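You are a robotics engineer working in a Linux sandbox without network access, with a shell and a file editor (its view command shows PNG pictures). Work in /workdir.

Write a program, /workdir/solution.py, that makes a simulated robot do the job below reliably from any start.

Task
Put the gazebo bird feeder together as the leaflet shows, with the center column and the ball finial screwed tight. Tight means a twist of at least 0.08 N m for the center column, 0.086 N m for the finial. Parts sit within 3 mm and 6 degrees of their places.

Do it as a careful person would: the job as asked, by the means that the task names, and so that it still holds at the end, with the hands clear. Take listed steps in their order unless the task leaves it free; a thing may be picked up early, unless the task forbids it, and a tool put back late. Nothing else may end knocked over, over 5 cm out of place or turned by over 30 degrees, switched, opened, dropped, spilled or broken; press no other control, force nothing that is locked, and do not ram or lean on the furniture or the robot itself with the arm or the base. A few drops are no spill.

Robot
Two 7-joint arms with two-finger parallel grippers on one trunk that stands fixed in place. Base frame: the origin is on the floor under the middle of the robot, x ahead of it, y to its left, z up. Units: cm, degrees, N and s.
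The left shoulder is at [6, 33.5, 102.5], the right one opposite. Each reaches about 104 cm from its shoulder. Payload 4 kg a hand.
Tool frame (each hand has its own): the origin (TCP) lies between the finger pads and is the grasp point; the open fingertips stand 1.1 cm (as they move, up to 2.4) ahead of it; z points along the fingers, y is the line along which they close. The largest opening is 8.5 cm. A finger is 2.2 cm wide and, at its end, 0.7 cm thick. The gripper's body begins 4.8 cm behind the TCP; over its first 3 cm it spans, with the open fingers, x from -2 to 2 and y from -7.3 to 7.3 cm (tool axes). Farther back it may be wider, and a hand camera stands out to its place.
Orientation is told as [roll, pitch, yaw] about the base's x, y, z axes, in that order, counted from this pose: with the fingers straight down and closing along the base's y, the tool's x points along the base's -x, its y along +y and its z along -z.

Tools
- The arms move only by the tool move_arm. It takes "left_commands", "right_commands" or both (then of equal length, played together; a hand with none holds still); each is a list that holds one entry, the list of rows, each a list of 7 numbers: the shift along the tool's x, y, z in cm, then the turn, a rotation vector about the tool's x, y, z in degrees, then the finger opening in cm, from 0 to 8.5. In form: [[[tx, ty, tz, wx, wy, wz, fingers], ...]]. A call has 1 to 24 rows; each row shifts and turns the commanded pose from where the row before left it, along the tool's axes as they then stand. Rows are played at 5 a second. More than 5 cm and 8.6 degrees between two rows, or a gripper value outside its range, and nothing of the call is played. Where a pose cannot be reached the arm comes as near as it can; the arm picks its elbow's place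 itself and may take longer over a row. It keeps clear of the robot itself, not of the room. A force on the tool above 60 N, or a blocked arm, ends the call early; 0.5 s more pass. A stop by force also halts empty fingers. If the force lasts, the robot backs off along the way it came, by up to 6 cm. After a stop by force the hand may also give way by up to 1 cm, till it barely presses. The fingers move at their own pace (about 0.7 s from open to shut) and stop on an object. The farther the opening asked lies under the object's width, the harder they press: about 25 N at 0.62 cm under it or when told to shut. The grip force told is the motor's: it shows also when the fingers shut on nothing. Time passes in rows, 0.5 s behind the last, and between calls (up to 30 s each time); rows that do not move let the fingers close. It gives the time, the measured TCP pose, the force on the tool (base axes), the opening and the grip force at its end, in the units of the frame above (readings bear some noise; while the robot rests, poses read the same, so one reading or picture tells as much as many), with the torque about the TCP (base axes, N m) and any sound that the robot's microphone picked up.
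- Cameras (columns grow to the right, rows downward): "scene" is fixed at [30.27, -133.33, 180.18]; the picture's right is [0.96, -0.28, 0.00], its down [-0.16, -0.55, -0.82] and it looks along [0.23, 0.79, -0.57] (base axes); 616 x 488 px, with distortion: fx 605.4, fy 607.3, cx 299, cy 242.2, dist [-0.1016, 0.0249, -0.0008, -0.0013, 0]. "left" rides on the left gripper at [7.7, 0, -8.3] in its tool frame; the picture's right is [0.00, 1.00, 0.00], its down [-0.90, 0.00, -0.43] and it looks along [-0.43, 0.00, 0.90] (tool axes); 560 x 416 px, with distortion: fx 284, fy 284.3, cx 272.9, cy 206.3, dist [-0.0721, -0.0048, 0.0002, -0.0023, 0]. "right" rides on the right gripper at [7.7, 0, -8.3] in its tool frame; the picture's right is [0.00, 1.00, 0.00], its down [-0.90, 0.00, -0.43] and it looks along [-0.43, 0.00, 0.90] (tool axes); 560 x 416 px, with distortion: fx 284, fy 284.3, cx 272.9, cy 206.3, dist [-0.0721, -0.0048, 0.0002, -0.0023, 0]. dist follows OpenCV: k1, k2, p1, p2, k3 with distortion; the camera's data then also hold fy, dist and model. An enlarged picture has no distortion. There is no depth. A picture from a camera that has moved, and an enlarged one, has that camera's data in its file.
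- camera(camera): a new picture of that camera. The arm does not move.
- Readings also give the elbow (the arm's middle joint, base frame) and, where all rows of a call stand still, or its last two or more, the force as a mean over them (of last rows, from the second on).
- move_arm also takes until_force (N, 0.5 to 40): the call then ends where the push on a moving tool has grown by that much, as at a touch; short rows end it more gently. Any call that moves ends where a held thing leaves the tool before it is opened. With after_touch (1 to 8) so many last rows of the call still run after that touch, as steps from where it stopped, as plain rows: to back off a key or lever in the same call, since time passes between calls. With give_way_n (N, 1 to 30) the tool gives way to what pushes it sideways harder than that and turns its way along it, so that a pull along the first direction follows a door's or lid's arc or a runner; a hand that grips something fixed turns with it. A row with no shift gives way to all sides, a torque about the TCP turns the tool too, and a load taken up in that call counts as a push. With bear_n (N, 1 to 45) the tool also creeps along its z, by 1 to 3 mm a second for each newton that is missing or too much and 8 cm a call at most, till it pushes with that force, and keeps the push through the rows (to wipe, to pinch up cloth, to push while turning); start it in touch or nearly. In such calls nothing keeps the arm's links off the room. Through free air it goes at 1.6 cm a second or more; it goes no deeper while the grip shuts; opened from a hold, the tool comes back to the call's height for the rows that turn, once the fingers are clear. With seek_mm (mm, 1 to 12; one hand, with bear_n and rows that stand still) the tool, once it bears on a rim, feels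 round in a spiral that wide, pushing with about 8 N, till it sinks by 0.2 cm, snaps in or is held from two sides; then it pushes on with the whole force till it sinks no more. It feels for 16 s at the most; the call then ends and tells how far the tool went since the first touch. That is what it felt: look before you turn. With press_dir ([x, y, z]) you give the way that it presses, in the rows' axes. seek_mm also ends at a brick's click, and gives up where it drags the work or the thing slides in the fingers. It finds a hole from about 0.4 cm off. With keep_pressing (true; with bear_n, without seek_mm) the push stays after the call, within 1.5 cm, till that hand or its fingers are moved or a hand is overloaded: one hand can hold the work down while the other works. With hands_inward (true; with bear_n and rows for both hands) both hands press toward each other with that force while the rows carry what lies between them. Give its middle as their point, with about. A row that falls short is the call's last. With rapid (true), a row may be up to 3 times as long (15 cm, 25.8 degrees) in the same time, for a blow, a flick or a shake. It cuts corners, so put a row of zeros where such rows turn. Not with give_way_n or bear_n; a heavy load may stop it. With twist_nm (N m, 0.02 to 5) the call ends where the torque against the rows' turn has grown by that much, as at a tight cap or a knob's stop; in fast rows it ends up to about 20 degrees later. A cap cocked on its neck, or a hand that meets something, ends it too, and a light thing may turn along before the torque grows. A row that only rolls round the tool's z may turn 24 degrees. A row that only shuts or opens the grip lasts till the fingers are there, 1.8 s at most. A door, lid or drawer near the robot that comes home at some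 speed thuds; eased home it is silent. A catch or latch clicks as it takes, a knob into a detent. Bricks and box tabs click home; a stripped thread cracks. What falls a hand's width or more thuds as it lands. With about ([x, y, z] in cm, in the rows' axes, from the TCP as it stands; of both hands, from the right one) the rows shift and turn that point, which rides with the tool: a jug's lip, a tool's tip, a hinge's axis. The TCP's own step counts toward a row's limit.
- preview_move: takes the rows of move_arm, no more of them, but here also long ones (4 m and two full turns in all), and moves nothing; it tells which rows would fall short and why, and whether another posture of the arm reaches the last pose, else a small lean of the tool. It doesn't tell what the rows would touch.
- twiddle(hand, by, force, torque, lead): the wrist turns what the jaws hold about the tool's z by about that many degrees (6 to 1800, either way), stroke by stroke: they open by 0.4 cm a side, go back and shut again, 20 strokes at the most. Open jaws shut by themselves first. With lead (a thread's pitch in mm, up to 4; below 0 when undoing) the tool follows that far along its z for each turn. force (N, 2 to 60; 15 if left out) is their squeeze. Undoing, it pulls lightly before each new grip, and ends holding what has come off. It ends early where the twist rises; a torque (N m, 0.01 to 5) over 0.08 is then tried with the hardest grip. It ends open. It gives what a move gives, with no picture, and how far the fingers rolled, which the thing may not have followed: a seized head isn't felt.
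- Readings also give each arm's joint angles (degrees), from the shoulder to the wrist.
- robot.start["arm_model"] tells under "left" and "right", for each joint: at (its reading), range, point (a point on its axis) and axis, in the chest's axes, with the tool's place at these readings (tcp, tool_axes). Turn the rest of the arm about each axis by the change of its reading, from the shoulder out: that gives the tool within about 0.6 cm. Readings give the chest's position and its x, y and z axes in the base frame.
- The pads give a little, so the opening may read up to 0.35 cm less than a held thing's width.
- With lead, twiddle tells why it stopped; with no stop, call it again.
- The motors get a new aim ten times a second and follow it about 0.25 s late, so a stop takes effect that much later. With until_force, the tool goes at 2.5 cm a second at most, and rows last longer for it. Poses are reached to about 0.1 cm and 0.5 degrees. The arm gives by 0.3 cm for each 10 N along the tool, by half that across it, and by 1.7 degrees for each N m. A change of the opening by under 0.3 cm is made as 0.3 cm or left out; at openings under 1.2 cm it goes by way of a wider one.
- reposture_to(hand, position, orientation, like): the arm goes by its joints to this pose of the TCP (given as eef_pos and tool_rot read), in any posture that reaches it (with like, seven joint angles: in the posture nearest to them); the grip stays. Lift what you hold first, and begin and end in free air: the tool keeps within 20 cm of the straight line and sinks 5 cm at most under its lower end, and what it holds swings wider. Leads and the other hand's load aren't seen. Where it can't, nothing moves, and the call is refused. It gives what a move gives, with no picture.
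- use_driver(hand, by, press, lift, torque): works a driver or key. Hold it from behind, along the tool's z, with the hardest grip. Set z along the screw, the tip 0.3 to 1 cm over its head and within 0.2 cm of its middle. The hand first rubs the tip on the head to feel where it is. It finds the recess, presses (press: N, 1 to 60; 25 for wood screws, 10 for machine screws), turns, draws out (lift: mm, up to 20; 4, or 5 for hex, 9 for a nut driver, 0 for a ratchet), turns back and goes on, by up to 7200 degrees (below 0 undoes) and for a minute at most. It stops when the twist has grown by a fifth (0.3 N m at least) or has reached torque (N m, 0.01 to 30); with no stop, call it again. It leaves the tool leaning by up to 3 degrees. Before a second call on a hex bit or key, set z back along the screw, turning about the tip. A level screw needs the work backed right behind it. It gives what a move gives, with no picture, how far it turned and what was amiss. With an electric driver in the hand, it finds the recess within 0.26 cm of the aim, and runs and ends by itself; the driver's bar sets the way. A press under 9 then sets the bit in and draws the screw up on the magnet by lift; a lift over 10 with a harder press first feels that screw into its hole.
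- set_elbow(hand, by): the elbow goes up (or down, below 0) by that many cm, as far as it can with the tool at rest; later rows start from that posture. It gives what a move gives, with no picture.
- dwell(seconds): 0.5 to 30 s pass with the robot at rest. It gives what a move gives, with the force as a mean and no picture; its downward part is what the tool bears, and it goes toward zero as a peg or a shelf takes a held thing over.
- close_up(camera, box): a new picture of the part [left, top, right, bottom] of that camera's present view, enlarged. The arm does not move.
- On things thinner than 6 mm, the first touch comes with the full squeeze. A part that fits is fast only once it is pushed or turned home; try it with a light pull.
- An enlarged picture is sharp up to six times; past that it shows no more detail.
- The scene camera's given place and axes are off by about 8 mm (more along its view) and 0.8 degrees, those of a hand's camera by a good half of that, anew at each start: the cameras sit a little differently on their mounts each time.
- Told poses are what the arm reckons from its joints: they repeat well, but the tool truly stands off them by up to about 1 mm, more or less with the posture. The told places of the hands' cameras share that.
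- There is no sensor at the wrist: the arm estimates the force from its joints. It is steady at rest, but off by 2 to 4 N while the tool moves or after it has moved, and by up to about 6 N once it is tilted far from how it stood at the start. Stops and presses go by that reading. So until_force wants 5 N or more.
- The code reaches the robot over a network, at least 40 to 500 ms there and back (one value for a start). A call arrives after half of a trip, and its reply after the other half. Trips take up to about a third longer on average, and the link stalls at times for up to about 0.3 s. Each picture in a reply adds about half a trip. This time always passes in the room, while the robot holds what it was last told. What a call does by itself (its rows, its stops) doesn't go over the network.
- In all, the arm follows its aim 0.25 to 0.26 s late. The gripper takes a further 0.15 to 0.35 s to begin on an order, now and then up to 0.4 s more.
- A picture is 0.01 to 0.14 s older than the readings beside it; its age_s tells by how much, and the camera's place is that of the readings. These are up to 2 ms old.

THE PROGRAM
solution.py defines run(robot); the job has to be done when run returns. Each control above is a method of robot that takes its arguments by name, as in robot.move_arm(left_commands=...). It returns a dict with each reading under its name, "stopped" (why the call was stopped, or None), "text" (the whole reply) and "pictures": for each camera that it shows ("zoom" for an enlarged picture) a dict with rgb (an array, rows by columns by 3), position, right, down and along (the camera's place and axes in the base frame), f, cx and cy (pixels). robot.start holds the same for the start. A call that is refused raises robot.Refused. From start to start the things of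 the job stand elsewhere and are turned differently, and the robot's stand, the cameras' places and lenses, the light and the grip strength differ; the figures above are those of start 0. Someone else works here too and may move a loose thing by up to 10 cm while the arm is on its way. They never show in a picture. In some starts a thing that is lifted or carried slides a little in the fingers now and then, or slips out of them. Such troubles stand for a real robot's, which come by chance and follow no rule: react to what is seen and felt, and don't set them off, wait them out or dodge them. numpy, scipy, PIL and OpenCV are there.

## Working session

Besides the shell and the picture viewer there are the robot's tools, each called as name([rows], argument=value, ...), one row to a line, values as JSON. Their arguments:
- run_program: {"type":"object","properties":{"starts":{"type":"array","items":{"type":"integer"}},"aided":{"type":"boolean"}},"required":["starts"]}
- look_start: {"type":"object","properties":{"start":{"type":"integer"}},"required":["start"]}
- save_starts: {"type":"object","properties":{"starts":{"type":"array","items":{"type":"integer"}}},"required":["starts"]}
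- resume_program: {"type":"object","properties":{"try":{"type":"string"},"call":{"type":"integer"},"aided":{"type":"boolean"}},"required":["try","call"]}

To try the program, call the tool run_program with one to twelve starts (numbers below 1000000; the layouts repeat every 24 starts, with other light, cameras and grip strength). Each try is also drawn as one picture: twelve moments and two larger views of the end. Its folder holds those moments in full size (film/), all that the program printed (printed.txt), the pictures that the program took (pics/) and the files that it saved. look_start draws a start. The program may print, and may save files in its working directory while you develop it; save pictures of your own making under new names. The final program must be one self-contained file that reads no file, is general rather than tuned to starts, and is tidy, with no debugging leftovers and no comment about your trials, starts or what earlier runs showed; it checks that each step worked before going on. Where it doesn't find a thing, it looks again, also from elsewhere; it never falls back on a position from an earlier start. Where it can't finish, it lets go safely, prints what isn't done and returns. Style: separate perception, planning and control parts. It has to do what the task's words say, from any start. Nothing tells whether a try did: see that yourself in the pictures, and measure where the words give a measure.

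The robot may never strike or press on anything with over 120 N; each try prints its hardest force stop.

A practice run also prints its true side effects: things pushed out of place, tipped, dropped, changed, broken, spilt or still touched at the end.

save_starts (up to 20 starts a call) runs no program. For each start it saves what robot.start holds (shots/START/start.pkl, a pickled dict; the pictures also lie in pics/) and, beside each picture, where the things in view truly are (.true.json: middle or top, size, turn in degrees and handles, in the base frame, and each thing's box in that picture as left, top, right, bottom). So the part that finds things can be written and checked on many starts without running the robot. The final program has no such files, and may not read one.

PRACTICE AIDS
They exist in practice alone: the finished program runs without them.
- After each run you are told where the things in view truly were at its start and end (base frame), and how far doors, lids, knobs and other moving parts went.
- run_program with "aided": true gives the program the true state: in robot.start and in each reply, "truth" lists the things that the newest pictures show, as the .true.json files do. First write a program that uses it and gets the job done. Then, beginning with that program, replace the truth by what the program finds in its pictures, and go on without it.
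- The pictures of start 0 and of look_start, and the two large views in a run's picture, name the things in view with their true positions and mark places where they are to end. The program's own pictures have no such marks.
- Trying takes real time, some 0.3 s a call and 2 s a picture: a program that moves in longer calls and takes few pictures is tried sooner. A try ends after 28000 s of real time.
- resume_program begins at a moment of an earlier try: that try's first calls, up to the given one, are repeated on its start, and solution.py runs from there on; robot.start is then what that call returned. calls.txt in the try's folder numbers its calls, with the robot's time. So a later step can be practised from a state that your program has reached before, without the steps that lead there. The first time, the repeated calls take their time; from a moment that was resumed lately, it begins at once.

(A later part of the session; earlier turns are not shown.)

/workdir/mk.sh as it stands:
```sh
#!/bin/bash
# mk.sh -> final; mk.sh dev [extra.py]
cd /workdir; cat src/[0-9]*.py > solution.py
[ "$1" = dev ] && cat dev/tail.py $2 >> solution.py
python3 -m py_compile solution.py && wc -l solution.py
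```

```bash
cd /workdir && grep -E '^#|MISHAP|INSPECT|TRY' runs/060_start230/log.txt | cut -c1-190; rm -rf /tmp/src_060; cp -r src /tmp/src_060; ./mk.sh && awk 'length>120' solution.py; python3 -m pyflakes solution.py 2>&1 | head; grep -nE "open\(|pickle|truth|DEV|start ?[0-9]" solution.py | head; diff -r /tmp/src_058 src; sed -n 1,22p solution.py
```

```text
# fit_part railing | call 0 real 1077
# set_aside railing [68.69 17.19 73.93] yaw 149.5 lean [0. 0.] | call 0 real 1078
# approach left railing [68.69 17.19 73.93] yaw 149.5 lean [0. 0.] pick -31/-0.0/-0.0 place [59.74 45.79 79.97] -45/-0.0/0.0 cost 6.1 | call 0 real 1082
# approach left railing [59.74 45.79 74.  ] yaw 135.0 lean [-0. -0.] pick 135/-40.0/-0.0 place [67.94  3.77 80.62] 90/-40.1/-0.0 cost 2.5 | call 18 real 1115
# insert | call 33 real 1144
  TRY railing [ 0.02 -0.08  0.06] 0.3 [-0.1  0.1] True
# inspect | call 44 real 1165
  INSPECT railing [-0.003, -0.026, 0.006] [-0.3 -0.  -0.1]
# fit_part post | call 46 real 1168
# approach left post [53.6  29.26 74.46] yaw -98.2 lean [-0. -0.] pick 82/-45.0/-0.0 place [67.78  5.47 84.02] 106/-45.1/0.0 cost 2.1 | call 46 real 1171
# insert | call 58 real 1194
  TRY post [-0.01 -0.01  0.09] 15.0 [-0.   0.1] True
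# inspect | call 69 real 1215
  INSPECT post [-0.022, -0.002, 0.084] [-0.   0.1 -0. ]
2238 solution.py
python3.13: No module named pyflakes
diff -r /tmp/src_058/20_perception.py src/20_perception.py
11a12
> BETWEEN_PADS = np.array(list(itertools.product((-0.8, 0, 0.8), (0,), (-1, 0, 1, 1.9))))
390,398c391,411
<     """The support for a part in the hand. Where that is weak, it is first looked for swung far between the pads."""
<     expected, findings = thing.frame, [(9, thing.frame)]
<     for swing in range(-105, 106, 15) if support([thing], views, things)[0] < 0.5 else ():
<         thing.move_to((tool * Frame(UP)).motion(np.r_[0, 0, 0, 0, swing, 0]) * expected)
<         search(Guess.held(thing, tool, 0.8, 8), views, things)
<         share, count = support([thing], views, things)
<         findings.append(((share - 0.55) * count, thing.frame))
<     thing.move_to(max(findings, key=lambda finding: finding[0])[1])
<     return support([thing], views, things)[0]
---
>     """The support for a part in the hand. Where that is weak, it is first looked for swung far, and then slid far."""
> 
>     def try_out(frames, slide, swing, least_merit):
>         findings = [(least_merit, thing.frame)]
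>         for frame in frames:
>             thing.move_to(frame)
>             search(Guess.held(thing, tool, slide, swing), views, things)
>             agreeing, seen = support([thing], views, things)
>             if thing.kind.shape.distance(thing.frame.into(tool.out(BETWEEN_PADS))).min() < 0.3:
>                 findings.append(((agreeing - 0.55) * seen, thing.frame))
>         thing.move_to(max(findings, key=lambda finding: finding[0])[1])
>         return support([thing], views, things)
> 
>     share, count = support([thing], views, things)
>     if share < 0.5:
>         swings = (tool * Frame(UP)).motion(along(np.r_[0, 0, 0, Y_AXIS], np.arange(-105, 106, 15)))
>         share, count = try_out(swings * thing.frame, 0.8, 8, 9)
>     if share < 0.8:
>         slides = Frame(along(UP, (-3, -2, -1, 1, 2, 3)))
>         share, count = try_out(thing.frame * slides, 0.4, 2, max(share - 0.55, 0) * count + 12)
>     return share
diff -r /tmp/src_058/30_planning.py src/30_planning.py
12a13
> SLENDER = (COLUMN, RAILING, POST)
181,182c182,184
< def toppled(part):
<     return part.frame.z[2] < 0.95
---
> def astray(part):
>     """Whether the part lies or leans, or stands on the bare table though it came in a rack."""
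>     return part.frame.z[2] < 0.95 or part.kind in SLENDER and headroom(part.kind.shape, part.frame) < 0.3
190c192
<         self.grasps = GRASPS[kind] + (RESCUE_GRASPS.get(kind, []) if any(map(toppled, parts)) else [])
---
>         self.grasps = GRASPS[kind] + (RESCUE_GRASPS.get(kind, []) if any(map(astray, parts)) else [])
305c307
<     return 0 if frame.R[2, 1 if kind in (COLUMN, RAILING, POST) else 2] > 0.9 else 3
---
>     return 0 if frame.R[2, 1 if kind in SLENDER else 2] > 0.9 else 3
322c324
<         if any(plan.cost < 5 + 4 * toppled(part) for plan in plans):
---
>         if any(plan.cost < 5 + 4 * astray(part) for plan in plans):
400c402,403
<         holds, points = Holds(Thing(step.kind, step.seat)), skins(built)
---
>         fitted = Thing(step.kind, base.frame * step.seat)
>         holds, points = Holds(fitted), skins(built)
407c410
<             fixed += 0 if toppled(part) else pick_costs(part, waiting).min(2, keepdims=True)
---
>             fixed += 0 if astray(part) else pick_costs(part, waiting).min(2, keepdims=True)
422c425
<         built.append(Thing(step.kind, base.frame * step.seat))
---
>         built.append(fitted)
441c444
<     fallen = [t for t in others if toppled(t) and t.kind is not FINIAL]
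---
>     fallen = [t for t in others if astray(t) and t.kind is not FINIAL]
diff -r /tmp/src_058/50_job.py src/50_job.py
364c364
<         if toppled(part) and not at_hand(part, self.things):
---
>         if part in self.loose and not at_hand(part, self.things):
376c376
<                 if easy or not (tries_left and toppled(part) and self.lay_anew(part, transfer)):
---
>                 if easy or not (tries_left and astray(part) and self.lay_anew(part, transfer)):
"""Assembles the gazebo bird feeder: column, seed tube, railings, posts, eave ring, roof, finial.

The file has six parts: geometry, the kit's shapes, perception, planning, control, and the job.
Lengths are in cm, angles in degrees, forces in N, all in the robot's base frame unless told otherwise.
"""
import contextlib
import copy
import functools
import itertools
from dataclasses import dataclass, replace

import cv2
import numpy as np
from scipy.optimize import linear_sum_assignment
from scipy.sparse.csgraph import dijkstra
from scipy.spatial import ConvexHull
from scipy.spatial.transform import Rotation

# ======================================================================================================
# Geometry
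# ======================================================================================================
```

run_program(starts=[238,239,240,241,242,243,244,245])

```text
start 238: the program ran to its end; ended at 1892 s after 947 calls; force stops 0; side effects: none; picture: runs/061_start238/film.png
truly, at the start (base frame, cm): feeder base middle [65.9, 6.5, 75.3], turned -5.0 degrees; gazebo post middle [55.6, 30.2, 80.0], turned -70.0 degrees; gazebo post middle [57.1, 26.0, 80.0], turned -70.0 degrees; gazebo post middle [58.6, 21.9, 80.0], turned -70.0 degrees; shingle roof middle [81.5, 38.0, 78.7], turned -119.0 degrees; gazebo post middle [59.6, 31.6, 80.0], turned -70.0 degrees; gazebo post middle [61.1, 27.4, 80.0], turned -70.0 degrees; gazebo post middle [62.5, 23.3, 80.0], turned -70.0 degrees; eave ring middle [79.6, -32.7, 74.7], turned -131.0 degrees; seed tube middle [70.5, -9.6, 78.8], turned 28.0 degrees; gazebo railing middle [54.3, -13.0, 77.3], turned -95.0 degrees; gazebo railing middle [53.8, -19.2, 77.3], turned -95.0 degrees; gazebo railing middle [53.3, -25.4, 77.3], turned -95.0 degrees; gazebo railing middle [58.7, -13.4, 77.3], turned -95.0 degrees; gazebo railing middle [58.2, -19.6, 77.3], turned -95.0 degrees; gazebo railing middle [57.7, -25.8, 77.3], turned -95.0 degrees
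truly, at the end (base frame, cm): feeder base middle [64.1, 4.7, 75.3], turned 95.0 degrees; gazebo post middle [58.1, 0.6, 80.6], turned 35.0 degrees; gazebo post middle [64.6, -2.5, 80.6], turned 94.0 degrees; gazebo post middle [63.5, 11.9, 80.6], turned 50.0 degrees; shingle roof middle [64.2, 4.7, 90.1], turned -26.0 degrees; gazebo post middle [70.1, 8.8, 80.6], turned 139.0 degrees; gazebo post middle [57.6, 7.7, 80.6], turned 49.0 degrees; gazebo post middle [70.6, 1.6, 80.6], turned 65.0 degrees; eave ring middle [64.1, 4.7, 85.5], turned 34.0 degrees; seed tube middle [64.1, 4.6, 80.0], turned 159.0 degrees; gazebo railing middle [60.5, 9.8, 77.9], turned 35.0 degrees; gazebo railing middle [61.5, -1.0, 77.9], turned 155.0 degrees; gazebo railing middle [70.3, 5.3, 77.9], turned -85.0 degrees; gazebo railing middle [67.7, -0.4, 77.9], turned 35.0 degrees; gazebo railing middle [66.7, 10.4, 77.9], turned 155.0 degrees; gazebo railing middle [57.8, 4.1, 77.9], turned 95.0 degrees
Looking again, as the seed tube is not where it was.
The bird feeder is put together.

start 239: the program ran to its end; ended at 1800 s after 918 calls; force stops 0; side effects: none; picture: runs/061_start239/film.png
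truly, at the start (base frame, cm): feeder base middle [76.1, 11.7, 75.3], turned 120.0 degrees; gazebo post middle [53.1, 29.2, 80.0], turned -80.0 degrees; gazebo post middle [53.9, 24.9, 80.0], turned -80.0 degrees; gazebo post middle [54.7, 20.6, 80.0], turned -80.0 degrees; shingle roof middle [77.1, 37.2, 78.7], turned 172.0 degrees; gazebo post middle [57.3, 30.0, 80.0], turned -80.0 degrees; gazebo post middle [58.0, 25.6, 80.0], turned -80.0 degrees; gazebo post middle [58.8, 21.3, 80.0], turned -80.0 degrees; eave ring middle [76.7, -31.4, 74.7], turned -106.0 degrees; seed tube middle [71.7, -10.0, 78.8], turned 91.0 degrees; gazebo railing middle [57.6, -11.5, 77.3], turned -90.0 degrees; gazebo railing middle [57.6, -17.7, 77.3], turned -90.0 degrees; gazebo railing middle [57.6, -23.9, 77.3], turned -90.0 degrees; gazebo railing middle [62.0, -11.5, 77.3], turned -90.0 degrees; gazebo railing middle [62.0, -17.7, 77.3], turned -90.0 degrees; gazebo railing middle [62.0, -23.9, 77.3], turned -90.0 degrees
truly, at the end (base frame, cm): feeder base middle [63.6, 2.3, 75.3], turned 54.0 degrees; gazebo post middle [56.5, 3.1, 80.6], turned -6.0 degrees; gazebo post middle [59.4, -3.5, 80.6], turned 24.0 degrees; gazebo post middle [67.9, 8.2, 80.6], turned -6.0 degrees; shingle roof middle [63.7, 2.3, 90.1], turned -126.0 degrees; gazebo post middle [70.8, 1.6, 80.6], turned -6.0 degrees; gazebo post middle [66.6, -4.3, 80.6], turned 9.0 degrees; gazebo post middle [60.7, 8.9, 80.6], turned 24.0 degrees; eave ring middle [63.6, 2.4, 85.5], turned -6.0 degrees; seed tube middle [63.6, 2.3, 80.0], turned -162.0 degrees; gazebo railing middle [58.5, 5.9, 77.9], turned 54.0 degrees; gazebo railing middle [69.3, 5.0, 77.9], turned 114.0 degrees; gazebo railing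 middle [63.1, -3.9, 77.9], turned -6.0 degrees; gazebo railing middle [64.2, 8.6, 77.9], turned -6.0 degrees; gazebo railing middle [68.8, -1.3, 77.9], turned -126.0 degrees; gazebo railing middle [58.0, -0.3, 77.9], turned -66.0 degrees
The bird feeder is put together.

start 240: the program ran to its end; ended at 1996 s after 909 calls; force stops 0; side effects: none; picture: runs/061_start240/film.png
truly, at the start (base frame, cm): feeder base middle [74.7, -1.3, 75.3], turned 176.0 degrees; gazebo post middle [54.4, 23.5, 80.0], turned -98.0 degrees; gazebo post middle [53.8, 19.1, 80.0], turned -98.0 degrees; gazebo post middle [53.2, 14.7, 80.0], turned -98.0 degrees; shingle roof middle [73.4, 36.1, 78.7], turned -88.0 degrees; gazebo post middle [58.6, 22.9, 80.0], turned -98.0 degrees; gazebo post middle [58.0, 18.5, 80.0], turned -98.0 degrees; gazebo post middle [57.4, 14.2, 80.0], turned -98.0 degrees; eave ring middle [76.8, -27.2, 74.7], turned 37.0 degrees; seed tube middle [74.1, 13.5, 78.8], turned 118.0 degrees; gazebo railing middle [55.1, -10.7, 77.3], turned -86.0 degrees; gazebo railing middle [55.5, -16.9, 77.3], turned -86.0 degrees; gazebo railing middle [55.9, -23.1, 77.3], turned -86.0 degrees; gazebo railing middle [59.5, -10.4, 77.3], turned -86.0 degrees; gazebo railing middle [59.9, -16.6, 77.3], turned -86.0 degrees; gazebo railing middle [60.3, -22.8, 77.3], turned -86.0 degrees
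truly, at the end (base frame, cm): feeder base middle [69.5, -2.0, 75.3], turned 64.0 degrees; gazebo post middle [72.7, 4.4, 80.6], turned -26.0 degrees; gazebo post middle [76.8, -1.5, 80.6], turned -86.0 degrees; gazebo post middle [66.4, -8.5, 80.6], turned -41.0 degrees; shingle roof middle [69.6, -2.0, 90.1], turned 4.0 degrees; gazebo post middle [65.5, 3.9, 80.6], turned -25.0 degrees; gazebo post middle [62.4, -2.6, 80.6], turned -101.0 degrees; gazebo post middle [73.6, -8.0, 80.6], turned -41.0 degrees; eave ring middle [69.5, -2.0, 85.5], turned 124.0 degrees; seed tube middle [69.6, -2.0, 80.0], turned 173.0 degrees; gazebo railing middle [63.9, 0.6, 77.9], turned 64.0 degrees; gazebo railing middle [70.1, -8.3, 77.9], turned 5.0 degrees; gazebo railing middle [64.4, -5.6, 77.9], turned -56.0 degrees; gazebo railing middle [69.0, 4.2, 77.9], turned 4.0 degrees; gazebo railing middle [75.2, -4.7, 77.9], turned 64.0 degrees; gazebo railing middle [74.7, 1.5, 77.9], turned -56.0 degrees
The bird feeder is put together.

start 241: the program ran to its end; ended at 1921 s after 901 calls; force stops 0; side effects: none; picture: runs/061_start241/film.png
truly, at the start (base frame, cm): feeder base middle [76.0, -10.3, 75.3], turned -173.0 degrees; gazebo post middle [53.2, 19.4, 80.0], turned -93.0 degrees; gazebo post middle [52.9, 15.0, 80.0], turned -93.0 degrees; gazebo post middle [52.7, 10.6, 80.0], turned -93.0 degrees; shingle roof middle [76.3, 20.5, 78.7], turned 20.0 degrees; gazebo post middle [57.4, 19.1, 80.0], turned -93.0 degrees; gazebo post middle [57.1, 14.7, 80.0], turned -93.0 degrees; gazebo post middle [56.9, 10.3, 80.0], turned -93.0 degrees; eave ring middle [68.3, -48.5, 74.7], turned -15.0 degrees; seed tube middle [70.2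, -33.7, 78.8], turned -8.0 degrees; gazebo railing middle [55.9, -17.2, 77.3], turned -103.0 degrees; gazebo railing middle [54.6, -23.2, 77.3], turned -103.0 degrees; gazebo railing middle [53.2, -29.3, 77.3], turned -103.0 degrees; gazebo railing middle [60.2, -18.2, 77.3], turned -103.0 degrees; gazebo railing middle [58.9, -24.2, 77.3], turned -103.0 degrees; gazebo railing middle [57.5, -30.3, 77.3], turned -103.0 degrees
truly, at the end (base frame, cm): feeder base middle [67.6, -1.1, 75.3], turned -101.0 degrees; gazebo post middle [66.1, -8.2, 80.6], turned 109.0 degrees; gazebo post middle [69.0, 6.0, 80.6], turned 79.0 degrees; gazebo post middle [62.2, 3.7, 80.6], turned 34.0 degrees; shingle roof middle [67.6, -1.0, 90.1], turned -161.0 degrees; gazebo post middle [60.7, -3.4, 80.6], turned 93.0 degrees; gazebo post middle [73.0, -5.8, 80.6], turned 48.0 degrees; gazebo post middle [74.4, 1.2, 80.6], turned 78.0 degrees; eave ring middle [67.5, -1.1, 85.5], turned -162.0 degrees; seed tube middle [67.6, -1.1, 80.0], turned 174.0 degrees; gazebo railing middle [65.5, 4.8, 77.9], turned -161.0 degrees; gazebo railing middle [69.6, -7.0, 77.9], turned -161.0 degrees; gazebo railing middle [61.4, 0.1, 77.9], turned 79.0 degrees; gazebo railing middle [73.7, -2.3, 77.9], turned 79.0 degrees; gazebo railing middle [71.7, 3.6, 77.9], turned -41.0 degrees; gazebo railing middle [63.5, -5.8, 77.9], turned -41.0 degrees
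The bird feeder is put together.

start 242: the program ran to its end; ended at 2045 s after 971 calls; force stops 0; side effects: none; picture: runs/061_start242/film.png
truly, at the start (base frame, cm): feeder base middle [70.8, 5.5, 75.3], turned -90.0 degrees; gazebo post middle [58.3, 31.5, 80.0], turned -109.0 degrees; gazebo post middle [56.9, 27.3, 80.0], turned -109.0 degrees; gazebo post middle [55.5, 23.2, 80.0], turned -109.0 degrees; shingle roof middle [79.7, 29.6, 78.7], turned 1.0 degrees; gazebo post middle [62.3, 30.1, 80.0], turned -109.0 degrees; gazebo post middle [60.9, 26.0, 80.0], turned -109.0 degrees; gazebo post middle [59.5, 21.8, 80.0], turned -109.0 degrees; eave ring middle [77.0, -32.6, 74.7], turned 169.0 degrees; seed tube middle [73.2, -12.5, 78.8], turned -176.0 degrees; gazebo railing middle [56.0, -18.6, 77.3], turned -82.0 degrees; gazebo railing middle [56.8, -24.7, 77.3], turned -82.0 degrees; gazebo railing middle [57.7, -30.9, 77.3], turned -82.0 degrees; gazebo railing middle [60.4, -18.0, 77.3], turned -82.0 degrees; gazebo railing middle [61.2, -24.1, 77.3], turned -82.0 degrees; gazebo railing middle [62.1, -30.2, 77.3], turned -82.0 degrees
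truly, at the end (base frame, cm): feeder base middle [66.3, -1.3, 75.3], turned -34.0 degrees; gazebo post middle [65.7, -8.5, 80.6], turned 115.0 degrees; gazebo post middle [72.2, -5.4, 80.6], turned 145.0 degrees; gazebo post middle [59.8, -4.4, 80.6], turned 101.0 degrees; shingle roof middle [66.3, -1.2, 90.1], turned -155.0 degrees; gazebo post middle [66.8, 5.9, 80.6], turned 70.0 degrees; gazebo post middle [60.4, 2.8, 80.6], turned 70.0 degrees; gazebo post middle [72.8, 1.8, 80.6], turned 131.0 degrees; eave ring middle [66.4, -1.3, 85.5], turned 85.0 degrees; seed tube middle [66.2, -1.3, 80.0], turned 66.0 degrees; gazebo railing middle [72.5, -1.7, 77.9], turned -94.0 degrees; gazebo railing middle [69.0, -6.9, 77.9], turned -154.0 degrees; gazebo railing middle [62.8, -6.5, 77.9], turned 146.0 degrees; gazebo railing middle [60.0, -0.9, 77.9], turned -94.0 degrees; gazebo railing middle [63.5, 4.3, 77.9], turned 26.0 degrees; gazebo railing middle [69.7, 3.9, 77.9], turned 146.0 degrees
Looking again, as the finial is not where it was.
The bird feeder is put together.

start 243: the program ran to its end; ended at 2066 s after 959 calls; force stops 0; side effects: none; picture: runs/061_start243/film.png
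truly, at the start (base frame, cm): feeder base middle [68.1, 0.2, 75.3], turned -94.0 degrees; gazebo post middle [56.6, 29.1, 80.0], turned -96.0 degrees; gazebo post middle [56.1, 24.8, 80.0], turned -96.0 degrees; gazebo post middle [55.7, 20.4, 80.0], turned -96.0 degrees; shingle roof middle [76.4, 24.5, 78.7], turned 2.0 degrees; gazebo post middle [60.8, 28.7, 80.0], turned -96.0 degrees; gazebo post middle [60.3, 24.3, 80.0], turned -96.0 degrees; gazebo post middle [59.9, 20.0, 80.0], turned -96.0 degrees; eave ring middle [77.8, -33.6, 74.7], turned 161.0 degrees; seed tube middle [84.0, -17.6, 78.8], turned -40.0 degrees; gazebo railing middle [54.1, -18.6, 77.3], turned -98.0 degrees; gazebo railing middle [53.2, -24.7, 77.3], turned -98.0 degrees; gazebo railing middle [52.2, -30.8, 77.3], turned -98.0 degrees; gazebo railing middle [58.4, -19.2, 77.3], turned -98.0 degrees; gazebo railing middle [57.5, -25.3, 77.3], turned -98.0 degrees; gazebo railing middle [56.6, -31.5, 77.3], turned -98.0 degrees
truly, at the end (base frame, cm): feeder base middle [62.3, -0.3, 75.3], turned 44.0 degrees; gazebo post middle [60.5, 6.7, 80.6], turned -166.0 degrees; gazebo post middle [57.1, -5.3, 80.6], turned 119.0 degrees; gazebo post middle [67.4, 4.7, 80.6], turned 133.0 degrees; shingle roof middle [62.3, -0.3, 90.1], turned -135.0 degrees; gazebo post middle [64.0, -7.3, 80.6], turned 104.0 degrees; gazebo post middle [69.2, -2.3, 80.6], turned 164.0 degrees; gazebo post middle [55.3, 1.7, 80.6], turned 119.0 degrees; eave ring middle [62.3, -0.3, 85.5], turned 44.0 degrees; seed tube middle [62.2, -0.4, 80.0], turned -174.0 degrees; gazebo railing middle [60.6, -6.4, 77.9], turned 164.0 degrees; gazebo railing middle [63.9, 5.7, 77.9], turned 164.0 degrees;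 gazebo railing middle [56.2, -1.9, 77.9], turned 104.0 degrees; gazebo railing middle [68.3, 1.3, 77.9], turned 104.0 degrees; gazebo railing middle [57.8, 4.2, 77.9], turned -136.0 degrees; gazebo railing middle [66.7, -4.8, 77.9], turned 44.0 degrees
The bird feeder is put together.

start 244: the program ran to its end; ended at 1741 s after 907 calls; force stops 0; side effects: none; picture: runs/061_start244/film.png
truly, at the start (base frame, cm): feeder base middle [73.2, 0.0, 75.3], turned -82.0 degrees; gazebo post middle [55.8, 26.7, 80.0], turned -103.0 degrees; gazebo post middle [54.9, 22.4, 80.0], turned -103.0 degrees; gazebo post middle [53.9, 18.1, 80.0], turned -103.0 degrees; shingle roof middle [76.6, 27.8, 78.7], turned 91.0 degrees; gazebo post middle [59.9, 25.7, 80.0], turned -103.0 degrees; gazebo post middle [59.0, 21.5, 80.0], turned -103.0 degrees; gazebo post middle [58.0, 17.2, 80.0], turned -103.0 degrees; eave ring middle [78.5, -26.7, 74.7], turned 174.0 degrees; seed tube middle [54.8, 7.8, 78.8], turned -76.0 degrees; gazebo railing middle [54.3, -13.3, 77.3], turned -87.0 degrees; gazebo railing middle [54.6, -19.5, 77.3], turned -87.0 degrees; gazebo railing middle [54.9, -25.7, 77.3], turned -87.0 degrees; gazebo railing middle [58.7, -13.1, 77.3], turned -87.0 degrees; gazebo railing middle [59.0, -19.3, 77.3], turned -87.0 degrees; gazebo railing middle [59.3, -25.5, 77.3], turned -87.0 degrees
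truly, at the end (base frame, cm): feeder base middle [65.6, 0.4, 75.3], turned 78.0 degrees; gazebo post middle [64.2, -6.6, 80.6], turned -147.0 degrees; gazebo post middle [60.3, 5.2, 80.6], turned -146.0 degrees; gazebo post middle [58.8, -1.8, 80.6], turned -117.0 degrees; shingle roof middle [65.7, 0.5, 90.1], turned 19.0 degrees; gazebo post middle [72.5, 2.7, 80.6], turned -132.0 degrees; gazebo post middle [67.1, 7.5, 80.6], turned -147.0 degrees; gazebo post middle [71.0, -4.4, 80.6], turned -132.0 degrees; eave ring middle [65.6, 0.4, 85.5], turned 78.0 degrees; seed tube middle [65.5, 0.4, 80.0], turned -114.0 degrees; gazebo railing middle [67.6, -5.5, 77.9], turned -162.0 degrees; gazebo railing middle [59.5, 1.7, 77.9], turned -101.0 degrees; gazebo railing middle [69.8, 5.1, 77.9], turned 139.0 degrees; gazebo railing middle [63.6, 6.3, 77.9], turned 18.0 degrees; gazebo railing middle [71.7, -0.8, 77.9], turned -101.0 degrees; gazebo railing middle [61.5, -4.3, 77.9], turned -42.0 degrees
The bird feeder is put together.

start 245: the program ran to its end; ended at 1855 s after 949 calls; force stops 0; side effects: none; picture: runs/061_start245/film.png
truly, at the start (base frame, cm): feeder base middle [71.6, 5.1, 75.3], turned -1.0 degrees; gazebo post middle [53.6, 31.3, 80.0], turned -79.0 degrees; gazebo post middle [54.4, 27.0, 80.0], turned -79.0 degrees; gazebo post middle [55.2, 22.7, 80.0], turned -79.0 degrees; shingle roof middle [84.6, 35.6, 78.7], turned -50.0 degrees; gazebo post middle [57.7, 32.1, 80.0], turned -79.0 degrees; gazebo post middle [58.5, 27.8, 80.0], turned -79.0 degrees; gazebo post middle [59.4, 23.5, 80.0], turned -79.0 degrees; eave ring middle [73.8, -31.3, 74.7], turned 93.0 degrees; seed tube middle [77.6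, -15.4, 78.8], turned -160.0 degrees; gazebo railing middle [53.1, -13.8, 77.3], turned -76.0 degrees; gazebo railing middle [54.5, -19.8, 77.3], turned -76.0 degrees; gazebo railing middle [56.0, -25.8, 77.3], turned -76.0 degrees; gazebo railing middle [57.3, -12.8, 77.3], turned -76.0 degrees; gazebo railing middle [58.8, -18.8, 77.3], turned -76.0 degrees; gazebo railing middle [60.3, -24.8, 77.3], turned -76.0 degrees
truly, at the end (base frame, cm): feeder base middle [60.6, 2.1, 75.3], turned 89.0 degrees; gazebo post middle [66.9, 5.5, 80.6], turned 119.0 degrees; gazebo post middle [60.8, 9.4, 80.6], turned 148.0 degrees; gazebo post middle [54.3, -1.4, 80.6], turned 133.0 degrees; shingle roof middle [60.6, 2.2, 90.1], turned 149.0 degrees; gazebo post middle [54.4, 5.9, 80.6], turned 119.0 degrees; gazebo post middle [66.7, -1.6, 80.6], turned 148.0 degrees; gazebo post middle [60.4, -5.1, 80.6], turned 149.0 degrees; eave ring middle [60.6, 2.1, 85.5], turned -32.0 degrees; seed tube middle [60.6, 2.1, 80.0], turned 90.0 degrees; gazebo railing middle [66.8, 2.0, 77.9], turned -91.0 degrees; gazebo railing middle [63.8, 7.5, 77.9], turned 149.0 degrees; gazebo railing middle [63.6, -3.4, 77.9], turned 29.0 degrees; gazebo railing middle [57.6, 7.6, 77.9], turned 29.0 degrees; gazebo railing middle [57.4, -3.3, 77.9], turned 149.0 degrees; gazebo railing middle [54.3, 2.2, 77.9], turned -91.0 degrees
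The bird feeder is put together.
```

```bash
cd /workdir && cat dev/ends.py && python3 dev/ends.py 061 && cat src/[0-9]*.py | cmp - solution.py && cmp solution.py runs/061_start238/solution.py && echo same
```

```text
# ends.py batch : last film frame of each run, cropped
import sys,glob
from PIL import Image,ImageDraw
ims=[]
for d in sorted(glob.glob(f'/workdir/runs/{sys.argv[1]}_*')):
    m=Image.open(d+'/film.png').convert('RGB'); W,H=m.size
    f=sorted(glob.glob(d+'/film/11_*'))
    if f: m=Image.open(f[0]).convert('RGB')
    W,H=m.size; m=m.crop((int(W*.3),int(H*.2),int(W*.85),int(H*.8))).resize((400,346),Image.LANCZOS); ImageDraw.Draw(m).text((4,4),d[14:],fill=(255,0,0)); ims.append(m)
o=Image.new('RGB',(1600,346*((len(ims)+3)//4)))
for i,m in enumerate(ims): o.paste(m,(i%4*400,i//4*346))
o.save('/workdir/m1.png')
same
```

View /workdir/m1.png

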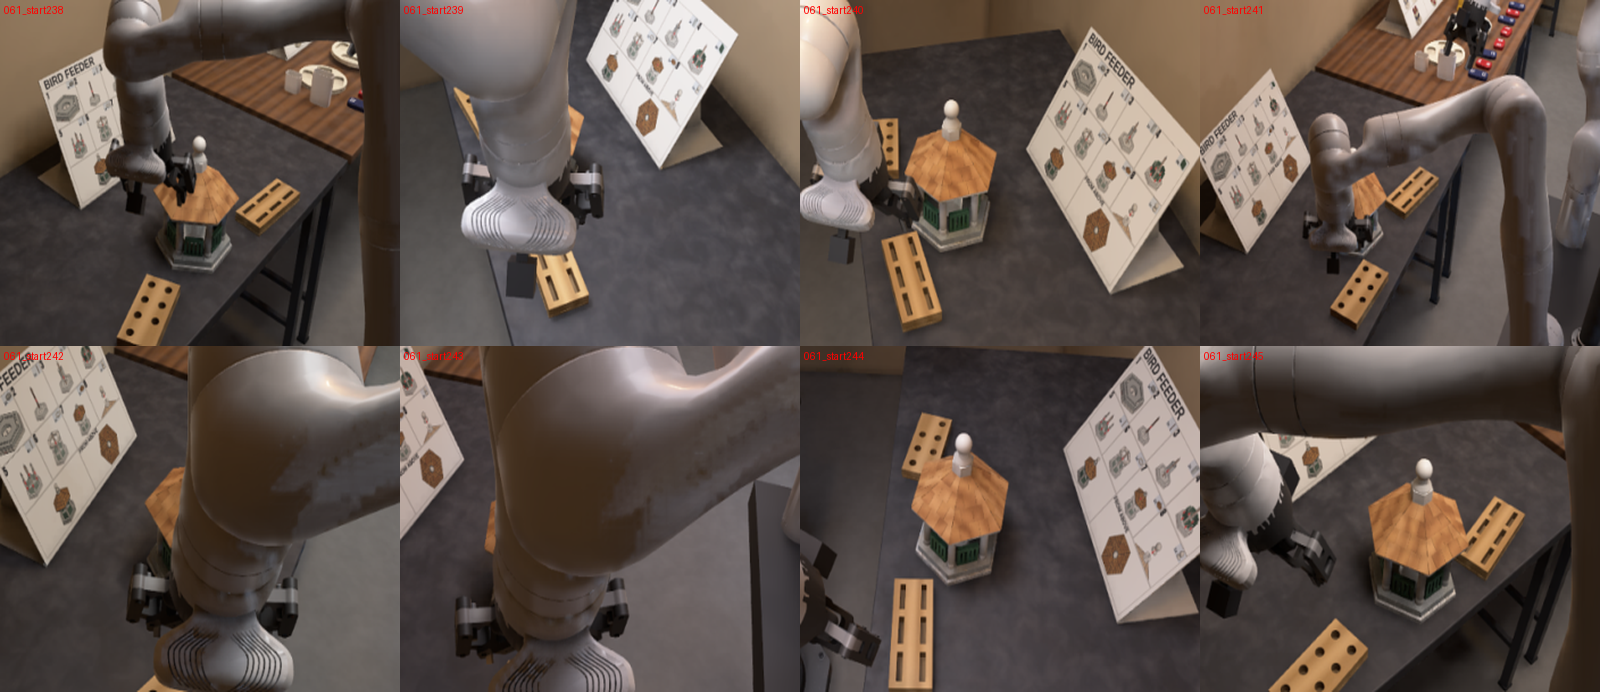

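```bash
cd /workdir && ls runs/061_start242/pics | tail -6 && cat > dev/lasts.py <<'E'
# lasts.py batch : the program's last picture of each run (the watching hand's view of the finial)
import sys,glob,re
from PIL import Image,ImageDraw
ims=[]
for d in sorted(glob.glob(f'/workdir/runs/{sys.argv[1]}_*')):
    f=sorted(glob.glob(d+'/pics/*zoom*.png')+glob.glob(d+'/pics/*zoom*.jpg'),key=lambda s:int(re.findall(r'(\d+)_',s.split('/')[-1])[0]))
    m=Image.open(f[-1]).convert('RGB').rotate(180); m.thumbnail((400,420)); ImageDraw.Draw(m).text((4,4),d[14:],fill=(255,0,0)); ims.append(m)
o=Image.new('RGB',(1600,420*((len(ims)+3)//4)))
for i,m in enumerate(ims): o.paste(m,(i%4*400,i//4*420))
o.save('/workdir/m1.png')
E
python3 dev/lasts.py 061
```

```text
940_zoom.json
940_zoom.png
981_zoom.json
981_zoom.png
982_zoom.json
982_zoom.png
```

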